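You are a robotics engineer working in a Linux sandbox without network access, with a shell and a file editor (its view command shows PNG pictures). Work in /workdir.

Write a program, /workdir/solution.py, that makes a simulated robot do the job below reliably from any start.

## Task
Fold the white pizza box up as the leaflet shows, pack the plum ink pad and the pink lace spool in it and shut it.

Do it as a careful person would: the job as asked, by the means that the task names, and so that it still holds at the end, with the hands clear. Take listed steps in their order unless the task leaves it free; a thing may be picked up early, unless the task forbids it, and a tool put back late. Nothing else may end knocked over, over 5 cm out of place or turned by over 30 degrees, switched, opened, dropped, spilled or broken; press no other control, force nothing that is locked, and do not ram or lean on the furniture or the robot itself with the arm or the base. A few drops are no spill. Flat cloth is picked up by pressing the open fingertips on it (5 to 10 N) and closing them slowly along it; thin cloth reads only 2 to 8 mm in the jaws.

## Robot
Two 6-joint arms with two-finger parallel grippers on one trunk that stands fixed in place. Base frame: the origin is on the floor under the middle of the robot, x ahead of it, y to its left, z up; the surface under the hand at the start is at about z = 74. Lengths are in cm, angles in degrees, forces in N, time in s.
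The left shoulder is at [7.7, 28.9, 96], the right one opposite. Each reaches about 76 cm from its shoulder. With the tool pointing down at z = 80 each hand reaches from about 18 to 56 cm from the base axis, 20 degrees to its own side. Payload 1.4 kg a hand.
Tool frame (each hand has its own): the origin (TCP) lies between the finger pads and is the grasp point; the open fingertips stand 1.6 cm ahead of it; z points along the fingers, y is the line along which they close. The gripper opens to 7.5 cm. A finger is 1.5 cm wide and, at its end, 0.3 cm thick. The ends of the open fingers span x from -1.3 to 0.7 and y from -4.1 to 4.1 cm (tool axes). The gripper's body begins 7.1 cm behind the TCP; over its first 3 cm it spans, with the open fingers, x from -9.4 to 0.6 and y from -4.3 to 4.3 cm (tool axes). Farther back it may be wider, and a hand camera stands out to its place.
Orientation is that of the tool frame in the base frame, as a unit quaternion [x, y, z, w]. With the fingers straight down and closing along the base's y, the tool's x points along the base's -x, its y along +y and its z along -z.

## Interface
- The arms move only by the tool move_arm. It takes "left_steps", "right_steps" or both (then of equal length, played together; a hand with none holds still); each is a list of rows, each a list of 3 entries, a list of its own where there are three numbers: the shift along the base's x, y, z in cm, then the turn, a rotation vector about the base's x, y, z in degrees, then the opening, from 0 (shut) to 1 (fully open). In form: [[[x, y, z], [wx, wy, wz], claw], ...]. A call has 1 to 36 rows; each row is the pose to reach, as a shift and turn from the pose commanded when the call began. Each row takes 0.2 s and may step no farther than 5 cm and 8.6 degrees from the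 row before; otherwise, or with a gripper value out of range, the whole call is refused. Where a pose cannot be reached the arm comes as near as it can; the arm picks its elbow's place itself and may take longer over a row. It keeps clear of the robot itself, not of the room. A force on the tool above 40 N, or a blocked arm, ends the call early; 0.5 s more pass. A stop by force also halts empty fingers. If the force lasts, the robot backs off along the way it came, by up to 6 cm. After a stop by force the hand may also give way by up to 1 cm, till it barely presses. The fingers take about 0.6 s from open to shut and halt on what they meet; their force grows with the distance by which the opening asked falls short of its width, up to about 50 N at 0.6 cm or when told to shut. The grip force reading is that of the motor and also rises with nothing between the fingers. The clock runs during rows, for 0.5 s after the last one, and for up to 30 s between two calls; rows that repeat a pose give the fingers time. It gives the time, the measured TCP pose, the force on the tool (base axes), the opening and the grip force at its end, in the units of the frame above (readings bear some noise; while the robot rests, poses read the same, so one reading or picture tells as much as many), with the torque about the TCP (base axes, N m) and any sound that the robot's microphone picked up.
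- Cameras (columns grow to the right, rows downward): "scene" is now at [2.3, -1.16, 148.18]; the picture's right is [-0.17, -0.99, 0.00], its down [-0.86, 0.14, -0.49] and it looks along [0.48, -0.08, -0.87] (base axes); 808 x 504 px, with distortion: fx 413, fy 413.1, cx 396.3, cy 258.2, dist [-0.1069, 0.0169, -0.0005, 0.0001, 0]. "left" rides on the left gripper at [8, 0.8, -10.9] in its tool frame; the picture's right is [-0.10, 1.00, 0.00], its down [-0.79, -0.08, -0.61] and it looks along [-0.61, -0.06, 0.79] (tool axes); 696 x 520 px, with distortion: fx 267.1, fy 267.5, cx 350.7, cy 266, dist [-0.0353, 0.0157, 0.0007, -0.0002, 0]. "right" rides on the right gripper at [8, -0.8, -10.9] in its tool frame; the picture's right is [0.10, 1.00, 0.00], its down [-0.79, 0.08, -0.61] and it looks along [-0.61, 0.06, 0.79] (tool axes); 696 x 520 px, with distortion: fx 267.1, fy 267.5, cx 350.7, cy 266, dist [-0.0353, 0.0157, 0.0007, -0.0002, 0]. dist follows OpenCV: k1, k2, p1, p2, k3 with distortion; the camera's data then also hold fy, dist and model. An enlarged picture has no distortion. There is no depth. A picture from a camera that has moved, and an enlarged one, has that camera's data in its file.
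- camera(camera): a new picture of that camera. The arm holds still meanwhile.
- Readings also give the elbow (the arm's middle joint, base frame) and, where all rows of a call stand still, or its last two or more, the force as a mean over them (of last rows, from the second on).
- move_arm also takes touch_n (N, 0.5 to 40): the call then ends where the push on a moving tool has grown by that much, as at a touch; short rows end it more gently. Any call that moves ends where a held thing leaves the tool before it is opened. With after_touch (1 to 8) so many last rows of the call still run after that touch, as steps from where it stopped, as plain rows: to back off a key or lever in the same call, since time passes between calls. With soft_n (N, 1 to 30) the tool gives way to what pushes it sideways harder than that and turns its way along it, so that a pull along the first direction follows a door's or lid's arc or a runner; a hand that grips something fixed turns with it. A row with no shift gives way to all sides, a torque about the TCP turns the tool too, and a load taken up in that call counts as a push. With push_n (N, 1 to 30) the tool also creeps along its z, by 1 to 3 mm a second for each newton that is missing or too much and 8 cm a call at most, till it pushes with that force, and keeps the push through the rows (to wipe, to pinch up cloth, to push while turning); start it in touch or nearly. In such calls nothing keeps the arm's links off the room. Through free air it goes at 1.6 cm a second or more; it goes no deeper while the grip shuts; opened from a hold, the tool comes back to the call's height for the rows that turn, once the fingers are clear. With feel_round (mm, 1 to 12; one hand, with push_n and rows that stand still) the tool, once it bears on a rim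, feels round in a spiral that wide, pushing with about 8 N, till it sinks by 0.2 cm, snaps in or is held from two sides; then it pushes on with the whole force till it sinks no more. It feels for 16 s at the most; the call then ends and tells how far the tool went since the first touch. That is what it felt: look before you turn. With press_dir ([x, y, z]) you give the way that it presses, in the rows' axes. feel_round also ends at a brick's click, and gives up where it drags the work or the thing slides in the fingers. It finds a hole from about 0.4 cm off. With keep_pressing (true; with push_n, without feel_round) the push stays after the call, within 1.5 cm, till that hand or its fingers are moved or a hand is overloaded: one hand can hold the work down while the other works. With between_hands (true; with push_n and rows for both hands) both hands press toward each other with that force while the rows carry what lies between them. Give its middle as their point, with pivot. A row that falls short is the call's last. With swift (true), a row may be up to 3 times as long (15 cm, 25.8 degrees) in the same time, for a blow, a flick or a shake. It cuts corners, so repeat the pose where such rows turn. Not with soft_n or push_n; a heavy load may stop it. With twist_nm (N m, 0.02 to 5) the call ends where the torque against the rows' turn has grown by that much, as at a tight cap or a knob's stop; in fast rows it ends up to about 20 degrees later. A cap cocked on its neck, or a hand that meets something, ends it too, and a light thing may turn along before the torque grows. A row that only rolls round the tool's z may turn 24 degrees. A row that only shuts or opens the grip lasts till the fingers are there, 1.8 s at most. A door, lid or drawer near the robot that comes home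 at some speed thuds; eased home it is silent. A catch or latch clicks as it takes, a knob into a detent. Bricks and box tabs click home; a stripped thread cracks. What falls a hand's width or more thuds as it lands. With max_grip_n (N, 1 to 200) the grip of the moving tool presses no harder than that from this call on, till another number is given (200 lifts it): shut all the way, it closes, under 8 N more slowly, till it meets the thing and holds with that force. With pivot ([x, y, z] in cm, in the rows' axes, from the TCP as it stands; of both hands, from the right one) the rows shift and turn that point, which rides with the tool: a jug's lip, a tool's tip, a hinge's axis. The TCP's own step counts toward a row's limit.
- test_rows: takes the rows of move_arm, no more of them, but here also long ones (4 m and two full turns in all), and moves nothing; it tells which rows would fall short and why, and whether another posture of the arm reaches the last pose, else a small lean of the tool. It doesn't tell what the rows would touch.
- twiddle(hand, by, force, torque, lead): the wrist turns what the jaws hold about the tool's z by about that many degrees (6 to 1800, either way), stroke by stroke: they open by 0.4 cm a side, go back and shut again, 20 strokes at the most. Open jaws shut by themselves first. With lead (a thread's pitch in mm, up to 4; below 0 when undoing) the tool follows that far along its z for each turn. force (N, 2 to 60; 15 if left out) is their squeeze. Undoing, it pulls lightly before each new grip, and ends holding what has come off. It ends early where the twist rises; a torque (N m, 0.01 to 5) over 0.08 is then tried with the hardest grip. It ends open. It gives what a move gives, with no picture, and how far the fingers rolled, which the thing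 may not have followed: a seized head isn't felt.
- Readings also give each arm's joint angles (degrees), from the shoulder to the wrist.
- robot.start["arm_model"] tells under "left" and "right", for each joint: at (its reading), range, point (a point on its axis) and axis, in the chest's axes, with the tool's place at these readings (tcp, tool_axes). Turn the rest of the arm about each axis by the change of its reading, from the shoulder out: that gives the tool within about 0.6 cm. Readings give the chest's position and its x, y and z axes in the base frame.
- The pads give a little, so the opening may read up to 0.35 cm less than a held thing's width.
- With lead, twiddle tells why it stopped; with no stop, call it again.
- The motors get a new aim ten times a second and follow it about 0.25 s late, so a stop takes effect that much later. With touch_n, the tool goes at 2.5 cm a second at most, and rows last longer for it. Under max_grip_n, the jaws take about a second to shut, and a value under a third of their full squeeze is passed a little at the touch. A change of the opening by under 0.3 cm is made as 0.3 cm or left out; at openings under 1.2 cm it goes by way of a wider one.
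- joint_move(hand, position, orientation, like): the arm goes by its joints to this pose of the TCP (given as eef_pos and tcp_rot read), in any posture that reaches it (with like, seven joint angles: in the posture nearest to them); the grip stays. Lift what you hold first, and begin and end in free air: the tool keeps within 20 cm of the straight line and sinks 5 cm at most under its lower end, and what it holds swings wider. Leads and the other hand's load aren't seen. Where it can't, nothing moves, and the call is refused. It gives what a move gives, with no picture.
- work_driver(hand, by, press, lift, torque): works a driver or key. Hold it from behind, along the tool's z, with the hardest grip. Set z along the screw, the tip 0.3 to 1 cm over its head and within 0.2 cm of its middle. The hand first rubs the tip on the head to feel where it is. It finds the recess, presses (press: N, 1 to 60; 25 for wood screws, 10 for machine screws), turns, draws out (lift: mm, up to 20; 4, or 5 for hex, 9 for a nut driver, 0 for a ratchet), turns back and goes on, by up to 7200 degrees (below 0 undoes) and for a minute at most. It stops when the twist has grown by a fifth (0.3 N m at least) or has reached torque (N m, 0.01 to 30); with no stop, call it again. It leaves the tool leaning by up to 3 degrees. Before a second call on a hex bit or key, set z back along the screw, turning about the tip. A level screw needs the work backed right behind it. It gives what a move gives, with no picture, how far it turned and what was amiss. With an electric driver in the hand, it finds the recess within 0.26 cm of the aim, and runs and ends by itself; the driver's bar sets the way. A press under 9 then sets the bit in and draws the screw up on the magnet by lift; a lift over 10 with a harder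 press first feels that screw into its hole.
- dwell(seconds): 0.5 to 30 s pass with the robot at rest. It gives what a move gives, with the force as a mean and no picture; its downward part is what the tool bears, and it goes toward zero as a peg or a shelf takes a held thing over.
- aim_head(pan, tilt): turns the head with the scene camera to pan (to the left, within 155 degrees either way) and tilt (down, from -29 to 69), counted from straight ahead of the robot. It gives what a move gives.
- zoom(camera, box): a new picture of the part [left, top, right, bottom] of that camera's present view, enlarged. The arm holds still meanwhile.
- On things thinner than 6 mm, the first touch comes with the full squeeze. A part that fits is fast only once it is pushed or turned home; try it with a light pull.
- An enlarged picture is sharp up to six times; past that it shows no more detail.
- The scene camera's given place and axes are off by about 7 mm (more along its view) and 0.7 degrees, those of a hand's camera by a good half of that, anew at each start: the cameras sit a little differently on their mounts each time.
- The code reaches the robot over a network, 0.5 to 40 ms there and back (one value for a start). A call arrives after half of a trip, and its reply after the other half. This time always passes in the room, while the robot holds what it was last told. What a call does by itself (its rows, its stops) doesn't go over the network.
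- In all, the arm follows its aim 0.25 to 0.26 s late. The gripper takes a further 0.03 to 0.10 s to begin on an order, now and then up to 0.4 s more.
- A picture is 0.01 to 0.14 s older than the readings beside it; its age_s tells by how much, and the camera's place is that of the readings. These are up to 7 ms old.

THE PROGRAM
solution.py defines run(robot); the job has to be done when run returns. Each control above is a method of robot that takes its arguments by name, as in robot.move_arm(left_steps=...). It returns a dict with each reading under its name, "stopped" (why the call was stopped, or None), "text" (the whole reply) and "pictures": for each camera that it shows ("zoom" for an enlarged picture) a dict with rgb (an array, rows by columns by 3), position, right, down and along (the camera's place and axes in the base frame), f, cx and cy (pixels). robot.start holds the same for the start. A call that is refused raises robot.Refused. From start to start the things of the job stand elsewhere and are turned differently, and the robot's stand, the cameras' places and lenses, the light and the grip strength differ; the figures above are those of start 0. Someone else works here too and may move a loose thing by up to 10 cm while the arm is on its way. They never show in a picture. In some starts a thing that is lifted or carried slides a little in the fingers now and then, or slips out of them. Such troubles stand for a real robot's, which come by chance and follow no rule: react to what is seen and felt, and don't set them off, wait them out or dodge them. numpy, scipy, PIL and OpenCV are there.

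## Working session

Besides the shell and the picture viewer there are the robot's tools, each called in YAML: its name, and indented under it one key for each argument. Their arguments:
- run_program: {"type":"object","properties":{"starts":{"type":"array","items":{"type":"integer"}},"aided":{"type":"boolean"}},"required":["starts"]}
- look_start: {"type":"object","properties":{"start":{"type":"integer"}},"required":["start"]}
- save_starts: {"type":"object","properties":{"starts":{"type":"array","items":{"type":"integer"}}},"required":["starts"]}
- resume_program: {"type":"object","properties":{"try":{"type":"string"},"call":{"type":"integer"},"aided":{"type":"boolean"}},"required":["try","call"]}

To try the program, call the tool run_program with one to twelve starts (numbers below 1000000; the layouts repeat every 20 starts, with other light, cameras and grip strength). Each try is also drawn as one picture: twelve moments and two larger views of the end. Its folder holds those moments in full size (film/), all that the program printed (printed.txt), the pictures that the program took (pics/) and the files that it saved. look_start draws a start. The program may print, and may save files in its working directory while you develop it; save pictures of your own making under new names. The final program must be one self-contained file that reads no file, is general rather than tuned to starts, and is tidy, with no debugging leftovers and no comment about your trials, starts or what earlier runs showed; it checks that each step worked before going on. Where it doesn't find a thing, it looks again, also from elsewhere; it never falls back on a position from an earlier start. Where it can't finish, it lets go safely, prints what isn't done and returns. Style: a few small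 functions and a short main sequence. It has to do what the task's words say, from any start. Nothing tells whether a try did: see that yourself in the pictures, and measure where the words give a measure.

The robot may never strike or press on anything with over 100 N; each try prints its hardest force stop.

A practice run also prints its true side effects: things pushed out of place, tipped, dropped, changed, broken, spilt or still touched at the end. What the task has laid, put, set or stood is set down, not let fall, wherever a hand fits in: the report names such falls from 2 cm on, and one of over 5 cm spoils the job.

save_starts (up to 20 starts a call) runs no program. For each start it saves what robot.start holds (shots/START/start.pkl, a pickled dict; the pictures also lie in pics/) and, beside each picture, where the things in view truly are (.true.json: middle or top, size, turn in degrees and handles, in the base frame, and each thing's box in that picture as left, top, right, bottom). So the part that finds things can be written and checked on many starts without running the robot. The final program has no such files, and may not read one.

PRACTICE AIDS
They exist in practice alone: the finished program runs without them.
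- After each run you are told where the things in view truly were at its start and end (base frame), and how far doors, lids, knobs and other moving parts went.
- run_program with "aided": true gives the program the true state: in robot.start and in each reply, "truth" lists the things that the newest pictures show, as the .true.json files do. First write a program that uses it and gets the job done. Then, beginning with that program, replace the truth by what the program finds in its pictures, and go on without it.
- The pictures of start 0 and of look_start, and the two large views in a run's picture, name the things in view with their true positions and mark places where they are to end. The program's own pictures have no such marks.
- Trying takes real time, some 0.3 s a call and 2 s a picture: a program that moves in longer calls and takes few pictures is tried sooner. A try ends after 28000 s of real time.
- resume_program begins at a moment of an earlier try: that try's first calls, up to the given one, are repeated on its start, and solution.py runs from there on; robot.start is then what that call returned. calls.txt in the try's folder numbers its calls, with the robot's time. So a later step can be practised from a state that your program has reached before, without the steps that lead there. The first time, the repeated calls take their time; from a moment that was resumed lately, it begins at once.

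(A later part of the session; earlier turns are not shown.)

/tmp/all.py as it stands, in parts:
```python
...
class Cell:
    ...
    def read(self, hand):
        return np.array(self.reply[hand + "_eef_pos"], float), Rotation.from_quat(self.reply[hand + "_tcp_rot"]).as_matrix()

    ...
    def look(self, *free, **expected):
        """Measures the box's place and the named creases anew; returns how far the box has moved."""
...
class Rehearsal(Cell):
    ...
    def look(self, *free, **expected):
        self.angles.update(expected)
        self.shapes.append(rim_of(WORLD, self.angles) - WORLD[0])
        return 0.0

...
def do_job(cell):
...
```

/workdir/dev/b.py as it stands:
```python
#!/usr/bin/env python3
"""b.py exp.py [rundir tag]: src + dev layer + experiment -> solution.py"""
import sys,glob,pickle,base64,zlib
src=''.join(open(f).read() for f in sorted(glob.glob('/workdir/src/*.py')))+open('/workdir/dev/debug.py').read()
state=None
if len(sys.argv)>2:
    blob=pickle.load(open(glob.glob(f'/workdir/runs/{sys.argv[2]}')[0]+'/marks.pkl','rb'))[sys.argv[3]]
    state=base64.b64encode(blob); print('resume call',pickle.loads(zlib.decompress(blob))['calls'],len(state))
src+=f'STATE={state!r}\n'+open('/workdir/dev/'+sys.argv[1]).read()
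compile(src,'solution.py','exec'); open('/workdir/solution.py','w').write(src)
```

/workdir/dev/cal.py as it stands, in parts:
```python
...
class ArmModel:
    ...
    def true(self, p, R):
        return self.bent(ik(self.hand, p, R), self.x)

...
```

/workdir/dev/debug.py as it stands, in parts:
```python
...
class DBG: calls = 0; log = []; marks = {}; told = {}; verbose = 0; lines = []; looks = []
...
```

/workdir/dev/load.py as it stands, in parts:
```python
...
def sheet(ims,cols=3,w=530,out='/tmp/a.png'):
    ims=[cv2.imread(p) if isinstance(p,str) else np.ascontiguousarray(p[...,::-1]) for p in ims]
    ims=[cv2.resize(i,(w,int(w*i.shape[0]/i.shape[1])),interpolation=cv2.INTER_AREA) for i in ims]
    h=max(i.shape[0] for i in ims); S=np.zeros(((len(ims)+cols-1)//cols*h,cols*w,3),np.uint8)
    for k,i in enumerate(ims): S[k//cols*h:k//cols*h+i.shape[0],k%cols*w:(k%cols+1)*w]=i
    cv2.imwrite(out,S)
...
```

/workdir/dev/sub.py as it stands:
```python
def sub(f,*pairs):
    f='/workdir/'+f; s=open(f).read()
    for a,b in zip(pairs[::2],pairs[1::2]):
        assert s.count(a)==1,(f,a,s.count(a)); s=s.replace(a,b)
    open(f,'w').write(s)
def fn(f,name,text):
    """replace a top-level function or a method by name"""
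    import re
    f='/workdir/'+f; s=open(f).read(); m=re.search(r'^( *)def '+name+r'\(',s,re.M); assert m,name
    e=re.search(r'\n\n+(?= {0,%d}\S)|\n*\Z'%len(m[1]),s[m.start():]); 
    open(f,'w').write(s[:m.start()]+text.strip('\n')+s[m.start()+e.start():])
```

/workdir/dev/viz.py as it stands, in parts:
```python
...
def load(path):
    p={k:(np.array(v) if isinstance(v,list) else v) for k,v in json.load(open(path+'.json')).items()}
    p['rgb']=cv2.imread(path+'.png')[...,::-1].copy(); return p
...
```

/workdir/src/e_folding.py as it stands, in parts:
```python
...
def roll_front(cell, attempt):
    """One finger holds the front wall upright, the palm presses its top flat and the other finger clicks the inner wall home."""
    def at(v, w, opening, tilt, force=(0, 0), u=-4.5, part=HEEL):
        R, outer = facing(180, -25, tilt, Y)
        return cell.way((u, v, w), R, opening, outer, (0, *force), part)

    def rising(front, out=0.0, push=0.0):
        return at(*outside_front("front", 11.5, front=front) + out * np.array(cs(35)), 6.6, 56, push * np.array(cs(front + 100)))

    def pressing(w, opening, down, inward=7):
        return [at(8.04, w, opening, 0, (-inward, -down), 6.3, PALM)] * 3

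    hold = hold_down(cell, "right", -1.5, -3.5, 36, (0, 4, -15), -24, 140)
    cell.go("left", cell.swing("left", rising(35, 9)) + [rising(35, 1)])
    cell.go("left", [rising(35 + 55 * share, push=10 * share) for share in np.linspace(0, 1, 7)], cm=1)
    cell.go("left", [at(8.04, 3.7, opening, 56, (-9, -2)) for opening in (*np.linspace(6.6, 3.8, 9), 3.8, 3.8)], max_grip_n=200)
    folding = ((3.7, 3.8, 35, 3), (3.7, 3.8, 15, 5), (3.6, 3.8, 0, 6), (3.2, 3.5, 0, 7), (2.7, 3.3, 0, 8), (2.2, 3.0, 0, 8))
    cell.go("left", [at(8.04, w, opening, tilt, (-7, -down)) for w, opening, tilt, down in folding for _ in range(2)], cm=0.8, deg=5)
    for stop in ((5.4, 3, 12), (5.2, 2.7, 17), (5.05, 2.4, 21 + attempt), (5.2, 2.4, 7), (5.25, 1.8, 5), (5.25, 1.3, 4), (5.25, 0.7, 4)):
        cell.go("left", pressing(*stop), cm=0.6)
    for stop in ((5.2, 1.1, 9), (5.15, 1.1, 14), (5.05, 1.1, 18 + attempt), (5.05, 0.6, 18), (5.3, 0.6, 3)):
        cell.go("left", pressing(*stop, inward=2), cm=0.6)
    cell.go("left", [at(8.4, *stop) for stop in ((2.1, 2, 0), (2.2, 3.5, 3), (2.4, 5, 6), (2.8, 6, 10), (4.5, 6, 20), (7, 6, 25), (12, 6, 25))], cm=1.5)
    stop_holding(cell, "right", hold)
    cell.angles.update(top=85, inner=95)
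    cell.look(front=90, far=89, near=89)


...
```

```bash
cd /workdir; python3 - <<'E'
exec(open('/workdir/dev/sub.py').read())
sub('src/e_folding.py','''    cell.angles.update(top=85, inner=95)
    cell.look(front=90, far=89, near=89)''','''    cell.angles.update(top=85, inner=95, far=90, near=90)
    cell.look(front=90)''')
E
cat > dev/x3.py <<'E'
def experiment(cell):
    DBG.verbose = 0
    cell.look("near front ear")
    do_job(cell)
E
python3 dev/b.py x3.py '074*' "fold the far front ear in"
```

```text
resume call 215 74040
```

resume_program:
  try: "074_start22"
  call: 215
  aided: true

```text
start 22: the program ran to its end; ended at 1246 s after 398 calls; force stops 1, the hardest at 40 N; side effects: none; picture: runs/075_start22/film.png
truly, at the start (base frame, cm): white pizza box middle [30.9, -10.5, 74.1], turned 155.0 degrees; plum ink pad middle [36.0, 17.7, 74.8], turned -82.0 degrees; white pizza box inside top [30.8, -10.7, 74.3], turned 155.0 degrees; pink lace spool middle [31.5, -50.4, 74.9], turned -100.0 degrees; white pizza box right front ear middle [25.3, 3.6, 74.1], turned to -0.0 degrees (shut 90.0, open 0.0); white pizza box left lid wing middle [31.4, -33.3, 74.1], turned to 0.0 degrees (shut 90.0, open 0.0); white pizza box front wall middle [35.2, -1.2, 74.1], turned to -0.0 degrees (shut 90.0, open 0.0); white pizza box wall top middle [36.4, 1.3, 74.1], turned to -0.0 degrees (shut 90.0, open 0.0); white pizza box right side middle [20.8, -5.9, 74.1], turned to 0.0 degrees (shut 90.0, open 0.0); white pizza box inner wall middle [37.5, 3.8, 74.1], turned to 0.0 degrees (shut 90.0, open 0.0); white pizza box lid middle [22.4, -28.8, 74.1], turned to -0.0 degrees (shut 90.0, open 0.0); white pizza box left back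 ear middle [36.5, -24.5, 74.1], turned to 0.0 degrees (shut 90.0, open 0.0); white pizza box lid flap middle [18.4, -37.3, 74.1], turned to 0.0 degrees (shut 90.0, open 0.0); white pizza box back wall middle [26.5, -19.9, 74.1], turned to -0.0 degrees (shut 90.0, open 0.0); white pizza box left front ear middle [45.3, -5.7, 74.1], turned to -0.0 degrees (shut 90.0, open 0.0); white pizza box right back ear middle [16.5, -15.2, 74.1], turned to 0.0 degrees (shut 90.0, open 0.0)
truly, at the end (base frame, cm): white pizza box middle [41.0, 12.2, 74.1], turned 160.0 degrees; plum ink pad middle [43.6, 13.3, 75.1], turned -108.0 degrees; white pizza box inside top [40.9, 12.1, 74.3], turned 160.0 degrees; pink lace spool middle [22.6, -18.2, 74.9], turned -53.0 degrees; pink t-shirt middle [51.5, 40.7, 76.2], its own corners (two of the hem, then the upper outer ends) [[53.8, 35.6, 74.3], [50.9, 41.1, 74.2], [57.7, 43.9, 74.1], [40.0, 36.3, 74.1]], the middle of its top edge [48.0, 45.2, 74.2], 22% lying open; white pizza box wall top middle [43.6, 19.4, 79.0], turned to 87.9 degrees (shut 90.0, open 0.0); white pizza box front wall middle [43.7, 19.7, 76.6], turned to 89.4 degrees (shut 90.0, open 0.0); white pizza box inner wall middle [43.5, 19.0, 76.6], turned to 91.2 degrees (shut 90.0, open 0.0); white pizza box lid flap middle [32.7, -10.5, 86.7], turned to 59.7 degrees (shut 90.0, open 0.0); white pizza box right side middle [32.9, 15.2, 76.6], turned to 90.2 degrees (shut 90.0, open 0.0); kit box leaflet middle [63.6, -23.6, 87.3], turned -78.0 degrees; white pizza box left lid wing middle [42.7, -7.0, 82.4], turned to 89.1 degrees (shut 90.0, open 0.0); white pizza box right back ear middle [32.8, 7.1, 76.5], turned to 88.9 degrees (shut 90.0, open 0.0); white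 pizza box lid middle [34.7, -4.9, 80.7], turned to 4.1 degrees (shut 90.0, open 0.0); white pizza box left side middle [49.1, 9.3, 76.6], turned to 90.3 degrees (shut 90.0, open 0.0); white pizza box right lid wing middle [27.3, -1.4, 82.4], turned to 90.0 degrees (shut 90.0, open 0.0)
truly, parts that move: white pizza box right front ear turns from 90 (shut) to 0 (open) degrees: -0 at the start, -57.1 to 152.7 on the way, 89.6 at the end; white pizza box left lid wing turns from 90 (shut) to 0 (open) degrees: 0 at the start, 0 to 150.9 on the way, 89.1 at the end; white pizza box front wall turns from 90 (shut) to 0 (open) degrees: -0 at the start, -1.3 to 90.9 on the way, 89.4 at the end; white pizza box wall top turns from 90 (shut) to 0 (open) degrees: -0 at the start, -0.1 to 97.9 on the way, 87.9 at the end; white pizza box right side turns from 90 (shut) to 0 (open) degrees: 0 at the start, 0 to 154.1 on the way, 90.2 at the end; white pizza box inner wall turns from 90 (shut) to 0 (open) degrees: 0 at the start, 0 to 111.5 on the way, 91.2 at the end; white pizza box lid turns from 90 (shut) to 0 (open) degrees: -0 at the start, -0.4 to 19.2 on the way, 4.1 at the end; white pizza box left back ear turns from 90 (shut) to 0 (open) degrees: 0 at the start, -68.2 to 152.4 on the way, 89.6 at the end
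== fold the near front ear in #216-233 at [39. 7. -10.] nfe=91/90
== fold the far back ear in #233-267 at [37. 2. -7.] fbe=90
== fold the near back ear in #267-298 at [38. -1. -6.] nbe=90/89
== lift the front #298-319 at [38. -1. -7.] front=0 top=15/1
== raise the front wall #319-352 at [38. -2. -4.] front=51/49
#404 roll_front STOP stopped in row 2 (right hand): the force on the tool passed its limit at 40 N (the readings are from after the []
Stopped: stopped in row 2 (right hand): the force on the tool passed 
#409 withdraw STOP ['left hand out of reach, approached as far as the arm can: row 7 (row 7: joint 4 at its end (1 is at the shoulder); short by 0.6 cm and 0.0 degrees)']
Stopped: out of reach
== lock the inner wall #352-492 at [37. -3. -4.] front=90/89
== raise the back wall #492-509 at [35. 6. 1.] back=46/42
== fold the near wing in #509-520 at [42. 18. -2.] nw=90
== fold the far wing in #520-531 at [38. 17. -15.] fw=87
== fold the flap in #531-541 at [37. 7. -0.] flap=61
== pack the plum ink pad #544-559
#568 bring<pack<stow STOP ["right hand out of reach, approached as far as the arm can: row 22 (row 22: the arm would meet the robot's body; short by 1.1 cm and 2.0 degrees)"]
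Stopped: out of reach
#581 bring<pack<stow STOP ["right hand out of reach, approached as far as the arm can: row 4 (row 4: the arm would meet the robot's body; short by 0.7 cm and 1.0 degrees)"]
Stopped: out of reach
#590 pick<pack<stow STOP ["right hand out of reach, approached as far as the arm can: row 2 (row 2: the arm would meet the robot's body; short by 1.3 cm and 0.0 degrees)"]
Stopped: out of reach
#600 pick<pack<stow STOP ["right hand out of reach, approached as far as the arm can: row 2 (row 2: the arm would meet the robot's body; short by 1.2 cm and 0.0 degrees)"]
Stopped: out of reach
#609 pick<pack<stow STOP ["right hand out of reach, approached as far as the arm can: row 2 (row 2: the arm would meet the robot's body; short by 1.3 cm and 0.0 degrees)"]
Stopped: out of reach
ENDED: pack the pink lace spool
calls 613 real 1239s
```

```bash
cd /workdir; cat > dev/tr.sh <<'E'
#!/bin/bash
# tr.sh run lo hi [exclude]
awk -v lo=$2 -v hi=$3 '{n=substr($1,2)+0} $1~/^#/{keep=(n>=lo&&n<=hi)} keep' /workdir/runs/$1*/trace.txt | grep -v "${4:-touch\|hold_down\|park\|stop_hold\|MARK}" | sed 's/STOP stopped in row \([0-9]*\) (\([a-z]*\) hand): the held thing left.*/left-tool \1 \2/; s/roll_front/rf/; s/raise_front/Rf/; s/\. /  /g; s/  */ /g' | cut -c1-150
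E
chmod +x dev/tr.sh; dev/tr.sh 075 335 492 "touch\|hold_down\|park\|stop_hold\|MARK\|drag"
```

```text
#335 look [37.8 -2.3 -4 ] [-0.4 0.5 0 ] fit 0.95
#342 Rf L[-0.79 20.65 4.85]|3 w5.7 [38.3 -2.5 -4 0 ]
#343 Rf L[-0.84 14.14 3.4 ]|3 w5.7 [38.3 -2.5 -4 0 ] front=3
#344 Rf L[-1.03 6.51 9.47]|8 w5.4 [38.3 -2.5 -4 0 ] ffe=92 nfe=92 front=91 top=13 inner=36
#345 Rf L[-1 5.78 7.84]|10 w5.3 [38.3 -2.5 -4 0 ] ffe=100 nfe=100 top=70 inner=40
#347 Rf L[-0.69 16.17 13.83]|2 w5.4 [38.3 -2.5 -4 0 ] ffe=90 nfe=90 front=49 top=40 inner=22
#352 look [37.8 -2 -4 ] [-0.5 0.5 0 ] fit 0.96 front=51/49
== raise the front wall #319-352 at [38 -2 -4.] front=51/49
#354 look [37.8 -2 -4 ] [-0.5 0.5 0 ] fit 0.93
#360 rf L[-4.81 11.4 6.55]|2 w6.6 [38.4 -2.3 -4 0 ]
#361 rf L[-4.79 7.41 7.68]|10 w6.6 [38.3 -2.5 -3 0 ] ffe=96 nfe=96 front=91
#362 rf L[-4.75 8.11 6.38]|7 w3.8 [38.2 -2.6 -2 0 ]
#363 rf L[-5.11 6.62 4.31]|3 w3.1 [38 -2.4 -3 0 ] ffe=90 nfe=90 front=88 top=97 inner=43
#363 rf left-tool 21 left
#364 rf L[-4.82 6.08 3.64]|9 w3.0 R[-1.57 -4.49 1.39]|21 w0.0 [38 -2.6 -3 0 ] front=90 inner=45
#365 rf L[-4.99 6.19 3.26]|13 w2.9 [38 -2.6 -3 0 ] inner=50
#366 rf L[-5.03 6.35 3.12]|15 w2.7 [38 -2.6 -3 0 ] inner=53
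#367 rf L[-5.16 6.81 3.38]|3 w2.3 [37.9 -2.6 -4 0 ] inner=59
#367 rf left-tool 3 left
#368 rf L[-5.1 6.61 3.03]|21 w2.3 R[-1.48 -4.37 1.36]|18 w0.0 [37.9 -2.6 -4 0 ]
#369 rf L[-5.05 6.61 3.29]|8 w2.3 [37.9 -2.6 -4 0 ]
#370 rf L[-5 6.81 3.3 ]|13 w2.0 [38 -2.6 -4 0 ] top=88 inner=73
#371 rf L[-4.93 6.95 3.32]|4 w1.8 [38 -2.6 -4 0 ] front=89 top=85 inner=79
#372 rf L[-4.94 7.07 3.33]|4 w1.7 [38 -2.6 -4 0 ] top=82 inner=83
#373 rf L[-4.92 7.3 3.32]|8 w1.7 [38 -2.6 -4 0 ]
#374 rf L[-4.94 7.3 3.18]|15 w1.6 [38 -2.6 -4 0 ] top=80 inner=86
#375 rf L[-4.97 7.28 3.11]|20 w1.6 [38 -2.6 -4 0 ]
#376 rf L[-4.9 7.5 3.08]|21 w1.5 [38 -2.6 -4 0 ] top=77 inner=92
#377 rf L[-4.91 7.55 3.47]|7 w0.9 [38.1 -2.5 -4 0 ] top=69 inner=111
#378 rf L[-4.64 6.23 14.25]|4 w6.0 [38.1 -2.5 -4 0 ] front=52 top=57 inner=58
#385 look [37.7 -2 -4.5] [-0.4 0.5 -0.5] fit 0.96 front=54/52
#387 look [37.6 -2.1 -4.7] [-0.5 0.4 -0.7] fit 0.94
#394 rf L[-4.81 11.42 6.42]|2 w6.6 [38.2 -2.2 -4 0 ]
#395 rf L[-4.8 7.46 7.72]|13 w6.6 [38.1 -2.4 -3 0 ] ffe=97 nfe=97 front=91
#396 rf L[-4.78 8.15 6.46]|7 w3.8 [38 -2.5 -3 0 ]
#397 rf L[-4.61 6.19 3.94]|10 w2.9 [38 -2.5 -3 0 ] ffe=95 nfe=95 top=71 inner=73
#398 rf L[-4.8 6.31 3.4 ]|11 w2.9 [38 -2.5 -3 0 ] top=75 inner=75
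#399 rf L[-4.8 6.42 3.12]|15 w2.8 [38 -2.5 -3 0 ] ffe=93 nfe=93 top=84 inner=69
#400 rf L[-4.94 7.02 3.34]|4 w2.3 [37.9 -2.5 -3 0 ] ffe=90 nfe=90 front=88 top=88 inner=73
#400 rf left-tool 3 left
#401 rf L[-4.93 6.78 2.9 ]|24 w2.3 R[-1.49 -4.37 1.39]|20 w0.0 [37.9 -2.5 -3 0 ] front=90 top=90 inner=70
#402 rf L[-4.84 6.73 3.12]|9 w2.3 [37.9 -2.5 -3 0 ]
#403 rf L[-4.79 6.86 3.2 ]|5 w2.0 [37.9 -2.5 -3 0 ] top=85 inner=76
#404 rf L[-4.81 7.29 3.45]|6 w1.3 [37.9 -2.6 -4 0 ] top=71 inner=102
#404 rf STOP stopped in row 2 (right hand): the force on the tool passed its limit at 40 N (the readings are from after the []
Stopped: stopped in row 2 (right hand): the force on the tool passed 
#405 withdraw R[-1.18 -4.01 1.88]|1 w0.0 [37.7 -2.8 -6 0 ]
#405 withdraw left-tool 1 left
#406 withdraw L[-4.76 7.23 3.46]|1 w1.3 R[-2.94 -8.59 13.82]|3 w2.0 [37.7 -2.9 -6 0 ]
#409 withdraw L[-2.87 7.09 8.44]|8 w3.3 [39.2 -3 -7 6 ] front=76 top=59 inner=63 back=2 lid=2
#409 withdraw STOP ['left hand out of reach, approached as far as the arm can: row 7 (row 7: joint 4 at its end (1 is at the shoulder); short by 0.6 c
Stopped: out of reach
#412 look [38.7 -3.3 -6.5] [-0.4 0.5 0.5] fit 0.96 front=54
#414 look [38.7 -3.4 -6.9] [-0.4 0.4 0.1] fit 0.96
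#426 look [37.2 -3.1 -5.6] [-0.4 0.5 -0.6] fit 0.96
#428 look [37.2 -3 -5.4] [-0.4 0.6 -0.4] fit 0.95
#435 rf L[-4.81 11.52 6.55]|2 w6.6 [37.9 -3.1 -5 0 ]
#436 rf L[-4.84 7.45 7.67]|11 w6.6 [37.6 -3.4 -4 0 ] ffe=94 nfe=94 front=91
#437 rf L[-4.82 8.17 6.48]|10 w3.8 [37.6 -3.5 -3 0 ]
#438 rf L[-4.89 6.74 4.07]|2 w2.9 [37.4 -3.5 -4 0 ] ffe=90 nfe=90 front=87 top=72 inner=76
#438 rf left-tool 21 left
#439 rf L[-4.57 6.13 3.49]|15 w3.0 R[-1.4 -4.38 1.38]|21 w0.0 [37.4 -3.6 -4 0 ] front=90
#440 rf L[-4.69 6.27 3.22]|10 w2.9 [37.4 -3.6 -4 0 ] top=80 inner=71
#441 rf L[-4.74 6.37 3.03]|18 w2.7 [37.4 -3.6 -4 0 ] top=84 inner=69
#442 rf L[-4.88 7.06 3.28]|3 w2.3 [37.2 -3.5 -5 0 ] front=88 top=87 inner=74
#442 rf left-tool 2 left
#443 rf L[-4.87 6.78 2.92]|26 w2.3 R[-1.3 -4.26 1.4 ]|13 w0.0 [37.2 -3.5 -5 0 ] front=90 top=90 inner=70
#444 rf L[-4.79 6.72 3.17]|9 w2.3 [37.2 -3.5 -5 0 ]
#445 rf L[-4.78 6.9 3.21]|6 w2.0 [37.2 -3.5 -5 0 ] top=84 inner=78
#446 rf L[-4.71 7.05 3.33]|9 w1.5 [37.3 -3.6 -5 0 ] top=72 inner=99
#447 rf L[-4.65 7.25 3.35]|8 w0.9 [37.3 -3.7 -6 0 ] top=68 inner=112
#448 rf L[-4.76 7.23 3.3 ]|12 w1.3 [37.3 -3.7 -6 0 ] top=72 inner=101
#449 rf L[-4.75 7.25 3.2 ]|16 w1.3 [37.3 -3.7 -6 0 ]
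#450 rf L[-4.75 7.24 3.07]|24 w1.3 [37.3 -3.7 -6 0 ]
#451 rf L[-4.75 7.5 3.07]|21 w0.9 [37.3 -3.7 -6 0 ] inner=109
#452 rf L[-4.75 7.39 3.39]|7 w0.9 [37.3 -3.7 -6 0 ]
#453 rf L[-4.6 5.99 14.28]|1 w6.0 [37.3 -3.7 -6 0 ] top=77 inner=102
#460 look [36.9 -3.2 -5.9] [-0.4 0.5 0.1] fit 0.97 front=90/90
#462 look [36.9 -3.3 -5.9] [-0.4 0.4 0.1] fit 0.95
#471 rf L[-4.85 11.47 6.44]|4 w6.6 [37.5 -3.2 -6 0 ]
#472 rf L[-4.87 7.53 7.74]|12 w6.6 [37.2 -3.5 -4 0 ]
#473 rf L[-4.86 8.24 6.54]|8 w3.9 [37.1 -3.6 -3 0 ]
#474 rf L[-4.5 6.23 3.55]|9 w3.1 [37.1 -3.6 -3 0 ]
#475 rf L[-4.63 6.38 3.24]|8 w3.1 [37.1 -3.6 -3 0 ] top=80 inner=99 heard: click, click
#476 rf L[-4.66 6.49 3.1 ]|13 w2.8 [37.1 -3.7 -4 0 ]
#477 rf L[-4.69 6.64 2.88]|22 w2.5 [37.1 -3.7 -4 0 ] top=83 inner=96
#478 rf L[-4.64 6.65 3.22]|5 w2.5 [37.1 -3.7 -4 0 ]
#479 rf L[-4.62 6.93 3.25]|6 w1.8 [37.1 -3.7 -4 0 ]
#480 rf L[-4.61 7.13 3.29]|5 w1.4 [37.1 -3.8 -4 0 ]
#481 rf L[-4.6 7.33 3.28]|4 w0.9 [37.1 -3.8 -4 0 ]
#482 rf L[-4.65 7.41 3.21]|8 w1.1 [37.1 -3.8 -4 0 ]
#483 rf L[-4.63 7.45 3.11]|12 w1.1 [37.1 -3.8 -4 0 ]
#484 rf L[-4.68 7.46 2.97]|18 w1.1 [37.1 -3.8 -4 0 ] top=88 inner=92
#485 rf L[-4.71 7.5 3.02]|16 w0.9 [37.1 -3.8 -4 0 ] top=89
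#486 rf L[-4.56 7.47 3.25]|9 w0.9 [37.2 -3.8 -4 0 ]
#487 rf L[-4.66 6.48 14.58]|1 w6.0 [37.2 -3.7 -4 0 ] inner=91
#492 look [36.8 -3.2 -4.4] [-0.4 0.4 -0.4] fit 0.97 front=90/89
== lock the inner wall #352-492 at [37 -3 -4.] front=90/89
```

```bash
cd /workdir; dev/tr.sh 075 492 592 "touch\|hold_down\|stop_hold\|MARK\|drag\|fold_\|carry" | cut -c1-125
```

```text
#492 look [36.8 -3.2 -4.4] [-0.4 0.4 -0.4] fit 0.97 front=90/89
== lock the inner wall #352-492 at [37 -3 -4.] front=90/89
#494 look [36.8 -3.1 -4.4] [-0.4 0.5 -0.4] fit 0.98
#498 look [35.1 5.6 1.2] [-0.3 0.6 0.2] fit 0.97 back=5/-1 lid=-2/-0
#499 pinch_front<raise_back L[-0.88 7.65 3.09]|9 w0.9 [35.4 5.1 1 0 ]
#500 raise_back L[-0.86 8.45 3.1 ]|6 w0.9 [35.4 5.3 1 14 ]
#501 raise_back R[0.17 -29.06 6.8 ]|2 w0.0 [35.4 5.3 1 14 ]
#502 raise_back L[-0.77 7.55 3.12]|6 w0.9 R[0.14 -28.15 9.29]|4 w0.0 [35.5 5 1 2 ] lid=12 flap=2
#503 raise_back [35.5 5 1 2 ]
#504 raise_back R[0.11 -13.06 8.66]|6 w0.0 [35.5 5.1 1 0 ] back=63 lid=8
#505 raise_back R[0.11 -8.12 8.72]|6 w0.0 [35.6 5.2 1 1 ] back=91 lid=19
#507 raise_back [35.5 5.2 1 0 ] back=42 lid=7
#508 park<raise_back [35.5 5.2 1 0 ]
#509 look [35.1 5.7 1.4] [-0.4 0.5 0.4] fit 0.97 back=46/42 lid=2/7
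== raise the back wall #492-509 at [35 6 1.] back=46/42
#512 look [42.2 18.1 -2.6] [-0.4 0.5 -0.6] fit 0.99 back=45/42 lid=3/7
#520 look [42.3 18.2 -1.8] [-0.4 0.6 0.2] fit 0.98 back=43/42 lid=4/7 nw=90
== fold the near wing in #509-520 at [42 18 -2.] nw=90
#523 look [38.2 17.3 -14.5] [-0.4 0.5 0.5] fit 0.99 back=42/41 lid=4/7
#531 look [38.5 17.3 -14.5] [-0.3 0.5 0.5] fit 0.99 back=43/42 lid=4/7 fw=87
== fold the far wing in #520-531 at [38 17 -15.] fw=87
#534 look [37.3 7 -0.4] [-0.4 0.5 -0.4] fit 0.96 back=43/41 lid=3/7
#541 look [37.5 7 -0.2] [-0.4 0.5 -0.2] fit 0.95 back=41/40 lid=6/7 flap=61
== fold the flap in #531-541 at [37 7 -0.] flap=61
#542 release_front L[-0.66 7.69 11.45]|2 w3.0 [37.9 6.5 0 0 ] top=88
#543 park<release_front [37.9 6.5 0 0 ]
#544 look [37.5 7 -0.2] [-0.4 0.5 -0.2] fit 0.95
#545 look [37.5 7 -0.2] [-0.4 0.5 -0.2] fit 0.95
#548 pick<pack<stow L[-3.97 28.42 9.67]|2 w7.5 [37.9 6.5 0 0 ]
#549 pick<pack<stow L[-3.87 28.37 6.09]|2 w7.5 [37.9 6.5 0 0 ]
#551 pick<pack<stow L[-3.76 28.14 1.98]|2 w7.5 [37.9 6.5 0 0 ]
#552 pick<pack<stow L[-3.79 28.13 1.94]|1 w5.0 [37.9 6.5 0 0 ]
#553 bring<pack<stow L[2.63 2.71 8.26]|5 w5.0 [37.9 6.5 0 0 ]
#554 bring<pack<stow L[2.62 2.68 3.22]|2 w5.0 [37.9 6.5 0 0 ]
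#555 bring<pack<stow L[2.56 2.55 2.32]|6 w5.0 [37.9 6.5 0 0 ]
#556 bring<pack<stow L[2.6 2.71 11.01]|4 w6.3 [37.9 6.5 0 0 ]
#557 park<bring<pack<stow [37.9 6.5 0 0 ]
#558 look [37.5 7 -0.2] [-0.4 0.5 -0.2] fit 0.95
== pack the plum ink pad #544-559
#560 look [37.5 7 -0.2] [-0.4 0.5 -0.2] fit 0.95
#563 pick<pack<stow R[-6.43 -56.86 9.67]|2 w7.5 [37.9 6.5 0 0 ]
#564 pick<pack<stow R[-6.52 -56.85 6.15]|2 w7.5 [37.9 6.5 0 0 ]
#566 pick<pack<stow R[-6.4 -57.14 2.06]|1 w7.5 [37.9 6.5 0 0 ]
#567 pick<pack<stow R[-6.38 -57.11 1.99]|4 w5.3 [37.9 6.5 0 0 ]
#568 bring<pack<stow R[-14.25 -28.1 3.25]|3 w5.3 [38 6.7 0 0 ]
#568 bring<pack<stow STOP ["right hand out of reach, approached as far as the arm can: row 22 (row 22: the arm would meet the
Stopped: out of reach
#569 withdraw R[-14.31 -28.3 13.94]|3 w7.3 [38 6.7 0 0 ]
#570 park<withdraw [38 6.7 0 0 ]
#572 park<withdraw [38 6.7 0 0 ]
#573 look [37.6 7.3 0.1] [-0.4 0.6 0.1] fit 0.95
#576 pick<pack<stow R[-14.74 -28.81 9.57]|3 w7.3 [38.4 8 -6 0 ] flap=62
#577 pick<pack<stow R[-14.69 -28.68 6.07]|3 w7.3 [38.6 8.2 -6 0 ] flap=60
#579 pick<pack<stow R[-14.66 -28.3 1.99]|2 w7.3 [38.6 8.2 -6 0 ] back=33 lid=5
#580 pick<pack<stow R[-14.65 -28.33 1.94]|2 w5.3 [38.6 8.2 -6 0 ]
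#581 bring<pack<stow R[-15.27 -24.91 3.19]|2 w5.3 [38.6 8.2 -6 0 ]
#581 bring<pack<stow STOP ["right hand out of reach, approached as far as the arm can: row 4 (row 4: the arm would meet the r
Stopped: out of reach
#582 withdraw R[-15.31 -25.04 13.96]|3 w7.3 [38.8 8.1 -5 0 ] back=38
#583 park<withdraw [38.8 8.1 -5 0 ]
#585 park<withdraw [38.8 8.1 -5 0 ]
#586 look [38.4 8.6 -4.9] [-0.4 0.5 0.1] fit 0.96
#589 pick<pack<stow R[-13.91 -27.98 9.49]|2 w7.3 [40.2 10.9 -19 0 ] back=28 flap=67
#590 pick<pack<stow R[-13.94 -28.03 7.48]|3 w7.3 [41 12.2 -20 0 ] back=22
#590 pick<pack<stow STOP ["right hand out of reach, approached as far as the arm can: row 2 (row 2: the arm would meet the ro
Stopped: out of reach
#591 withdraw R[-13.86 -27.89 15.22]|3 w7.3 [41 12.2 -20 0 ] back=29 flap=60
#592 park<withdraw [41 12.2 -20 0 ]
```

```bash
cd /workdir; python3 - <<'E'
import json,glob
for s in range(20):
    T={}
    for f in glob.glob(f'shots/{s}/pics/*.true.json'):
        d=json.load(open(f)); d=d['things'] if isinstance(d,dict) else d
        for x in d:
            if x['name'].startswith('white pizza box ') or 'goal' in x['name']: continue
            c=x.get('centre') or x.get('top')
            if c: T[x['name']]=(c,x.get('size'))
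    print(s,'; '.join(f"{n.split()[-1]}({c[0]:.0f},{c[1]:.0f})"+(f"{[round(v) for v in z]}".replace(' ','') if z and n.split()[-1] not in('box','pad','spool') and 'kit box' not in n else '') for n,(c,z) in sorted(T.items(),key=lambda k:-k[1][0][1]) if c[2]>72))
E
```

```text
0 pad(51,29); box(42,3); spool(51,-40)
1 pad(32,28); box(32,-1); spool(35,-39)
2 pad(36,18); box(31,-10); spool(32,-50)
3 pad(33,26); box(33,-2); spool(30,-41)
4 t-shirt(66,46); pad(50,22); box(42,-6); spool(53,-41)
5 pad(50,38); box(46,5); spool(46,-35)
6 pad(57,42); box(51,12); spool(51,-31)
7 pad(41,36); box(38,10); spool(38,-29)
8 pad(40,27); box(47,3); spool(42,-35)
9 pad(41,21); box(37,-6); spool(47,-43)
10 pad(36,26); box(28,0); spool(32,-38)
11 pad(41,41); box(42,14); spool(40,-30)
12 pad(53,28); box(43,2); spool(52,-36)
13 pad(47,21); box(42,-8); spool(49,-50)
14 pad(32,35); box(27,3); spool(36,-36)
15 pad(33,38); box(27,3); spool(38,-35)
16 t-shirt(52,51); pad(36,31); box(28,4); leaflet(59,-10); spool(36,-39)
17 pad(47,34); box(36,5); spool(48,-31)
18 pad(41,32); box(36,6); spool(37,-38)
19 pad(45,19); box(36,-15); spool(45,-49)
```

```bash
cd /workdir; python3 - <<'E'
exec(open('/workdir/dev/load.py').read())
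sheet([sorted(glob.glob(f'shots/{s}/pics/*scene.png'))[0] for s in range(20)],4,460)
E
```

```text
(no output)
```

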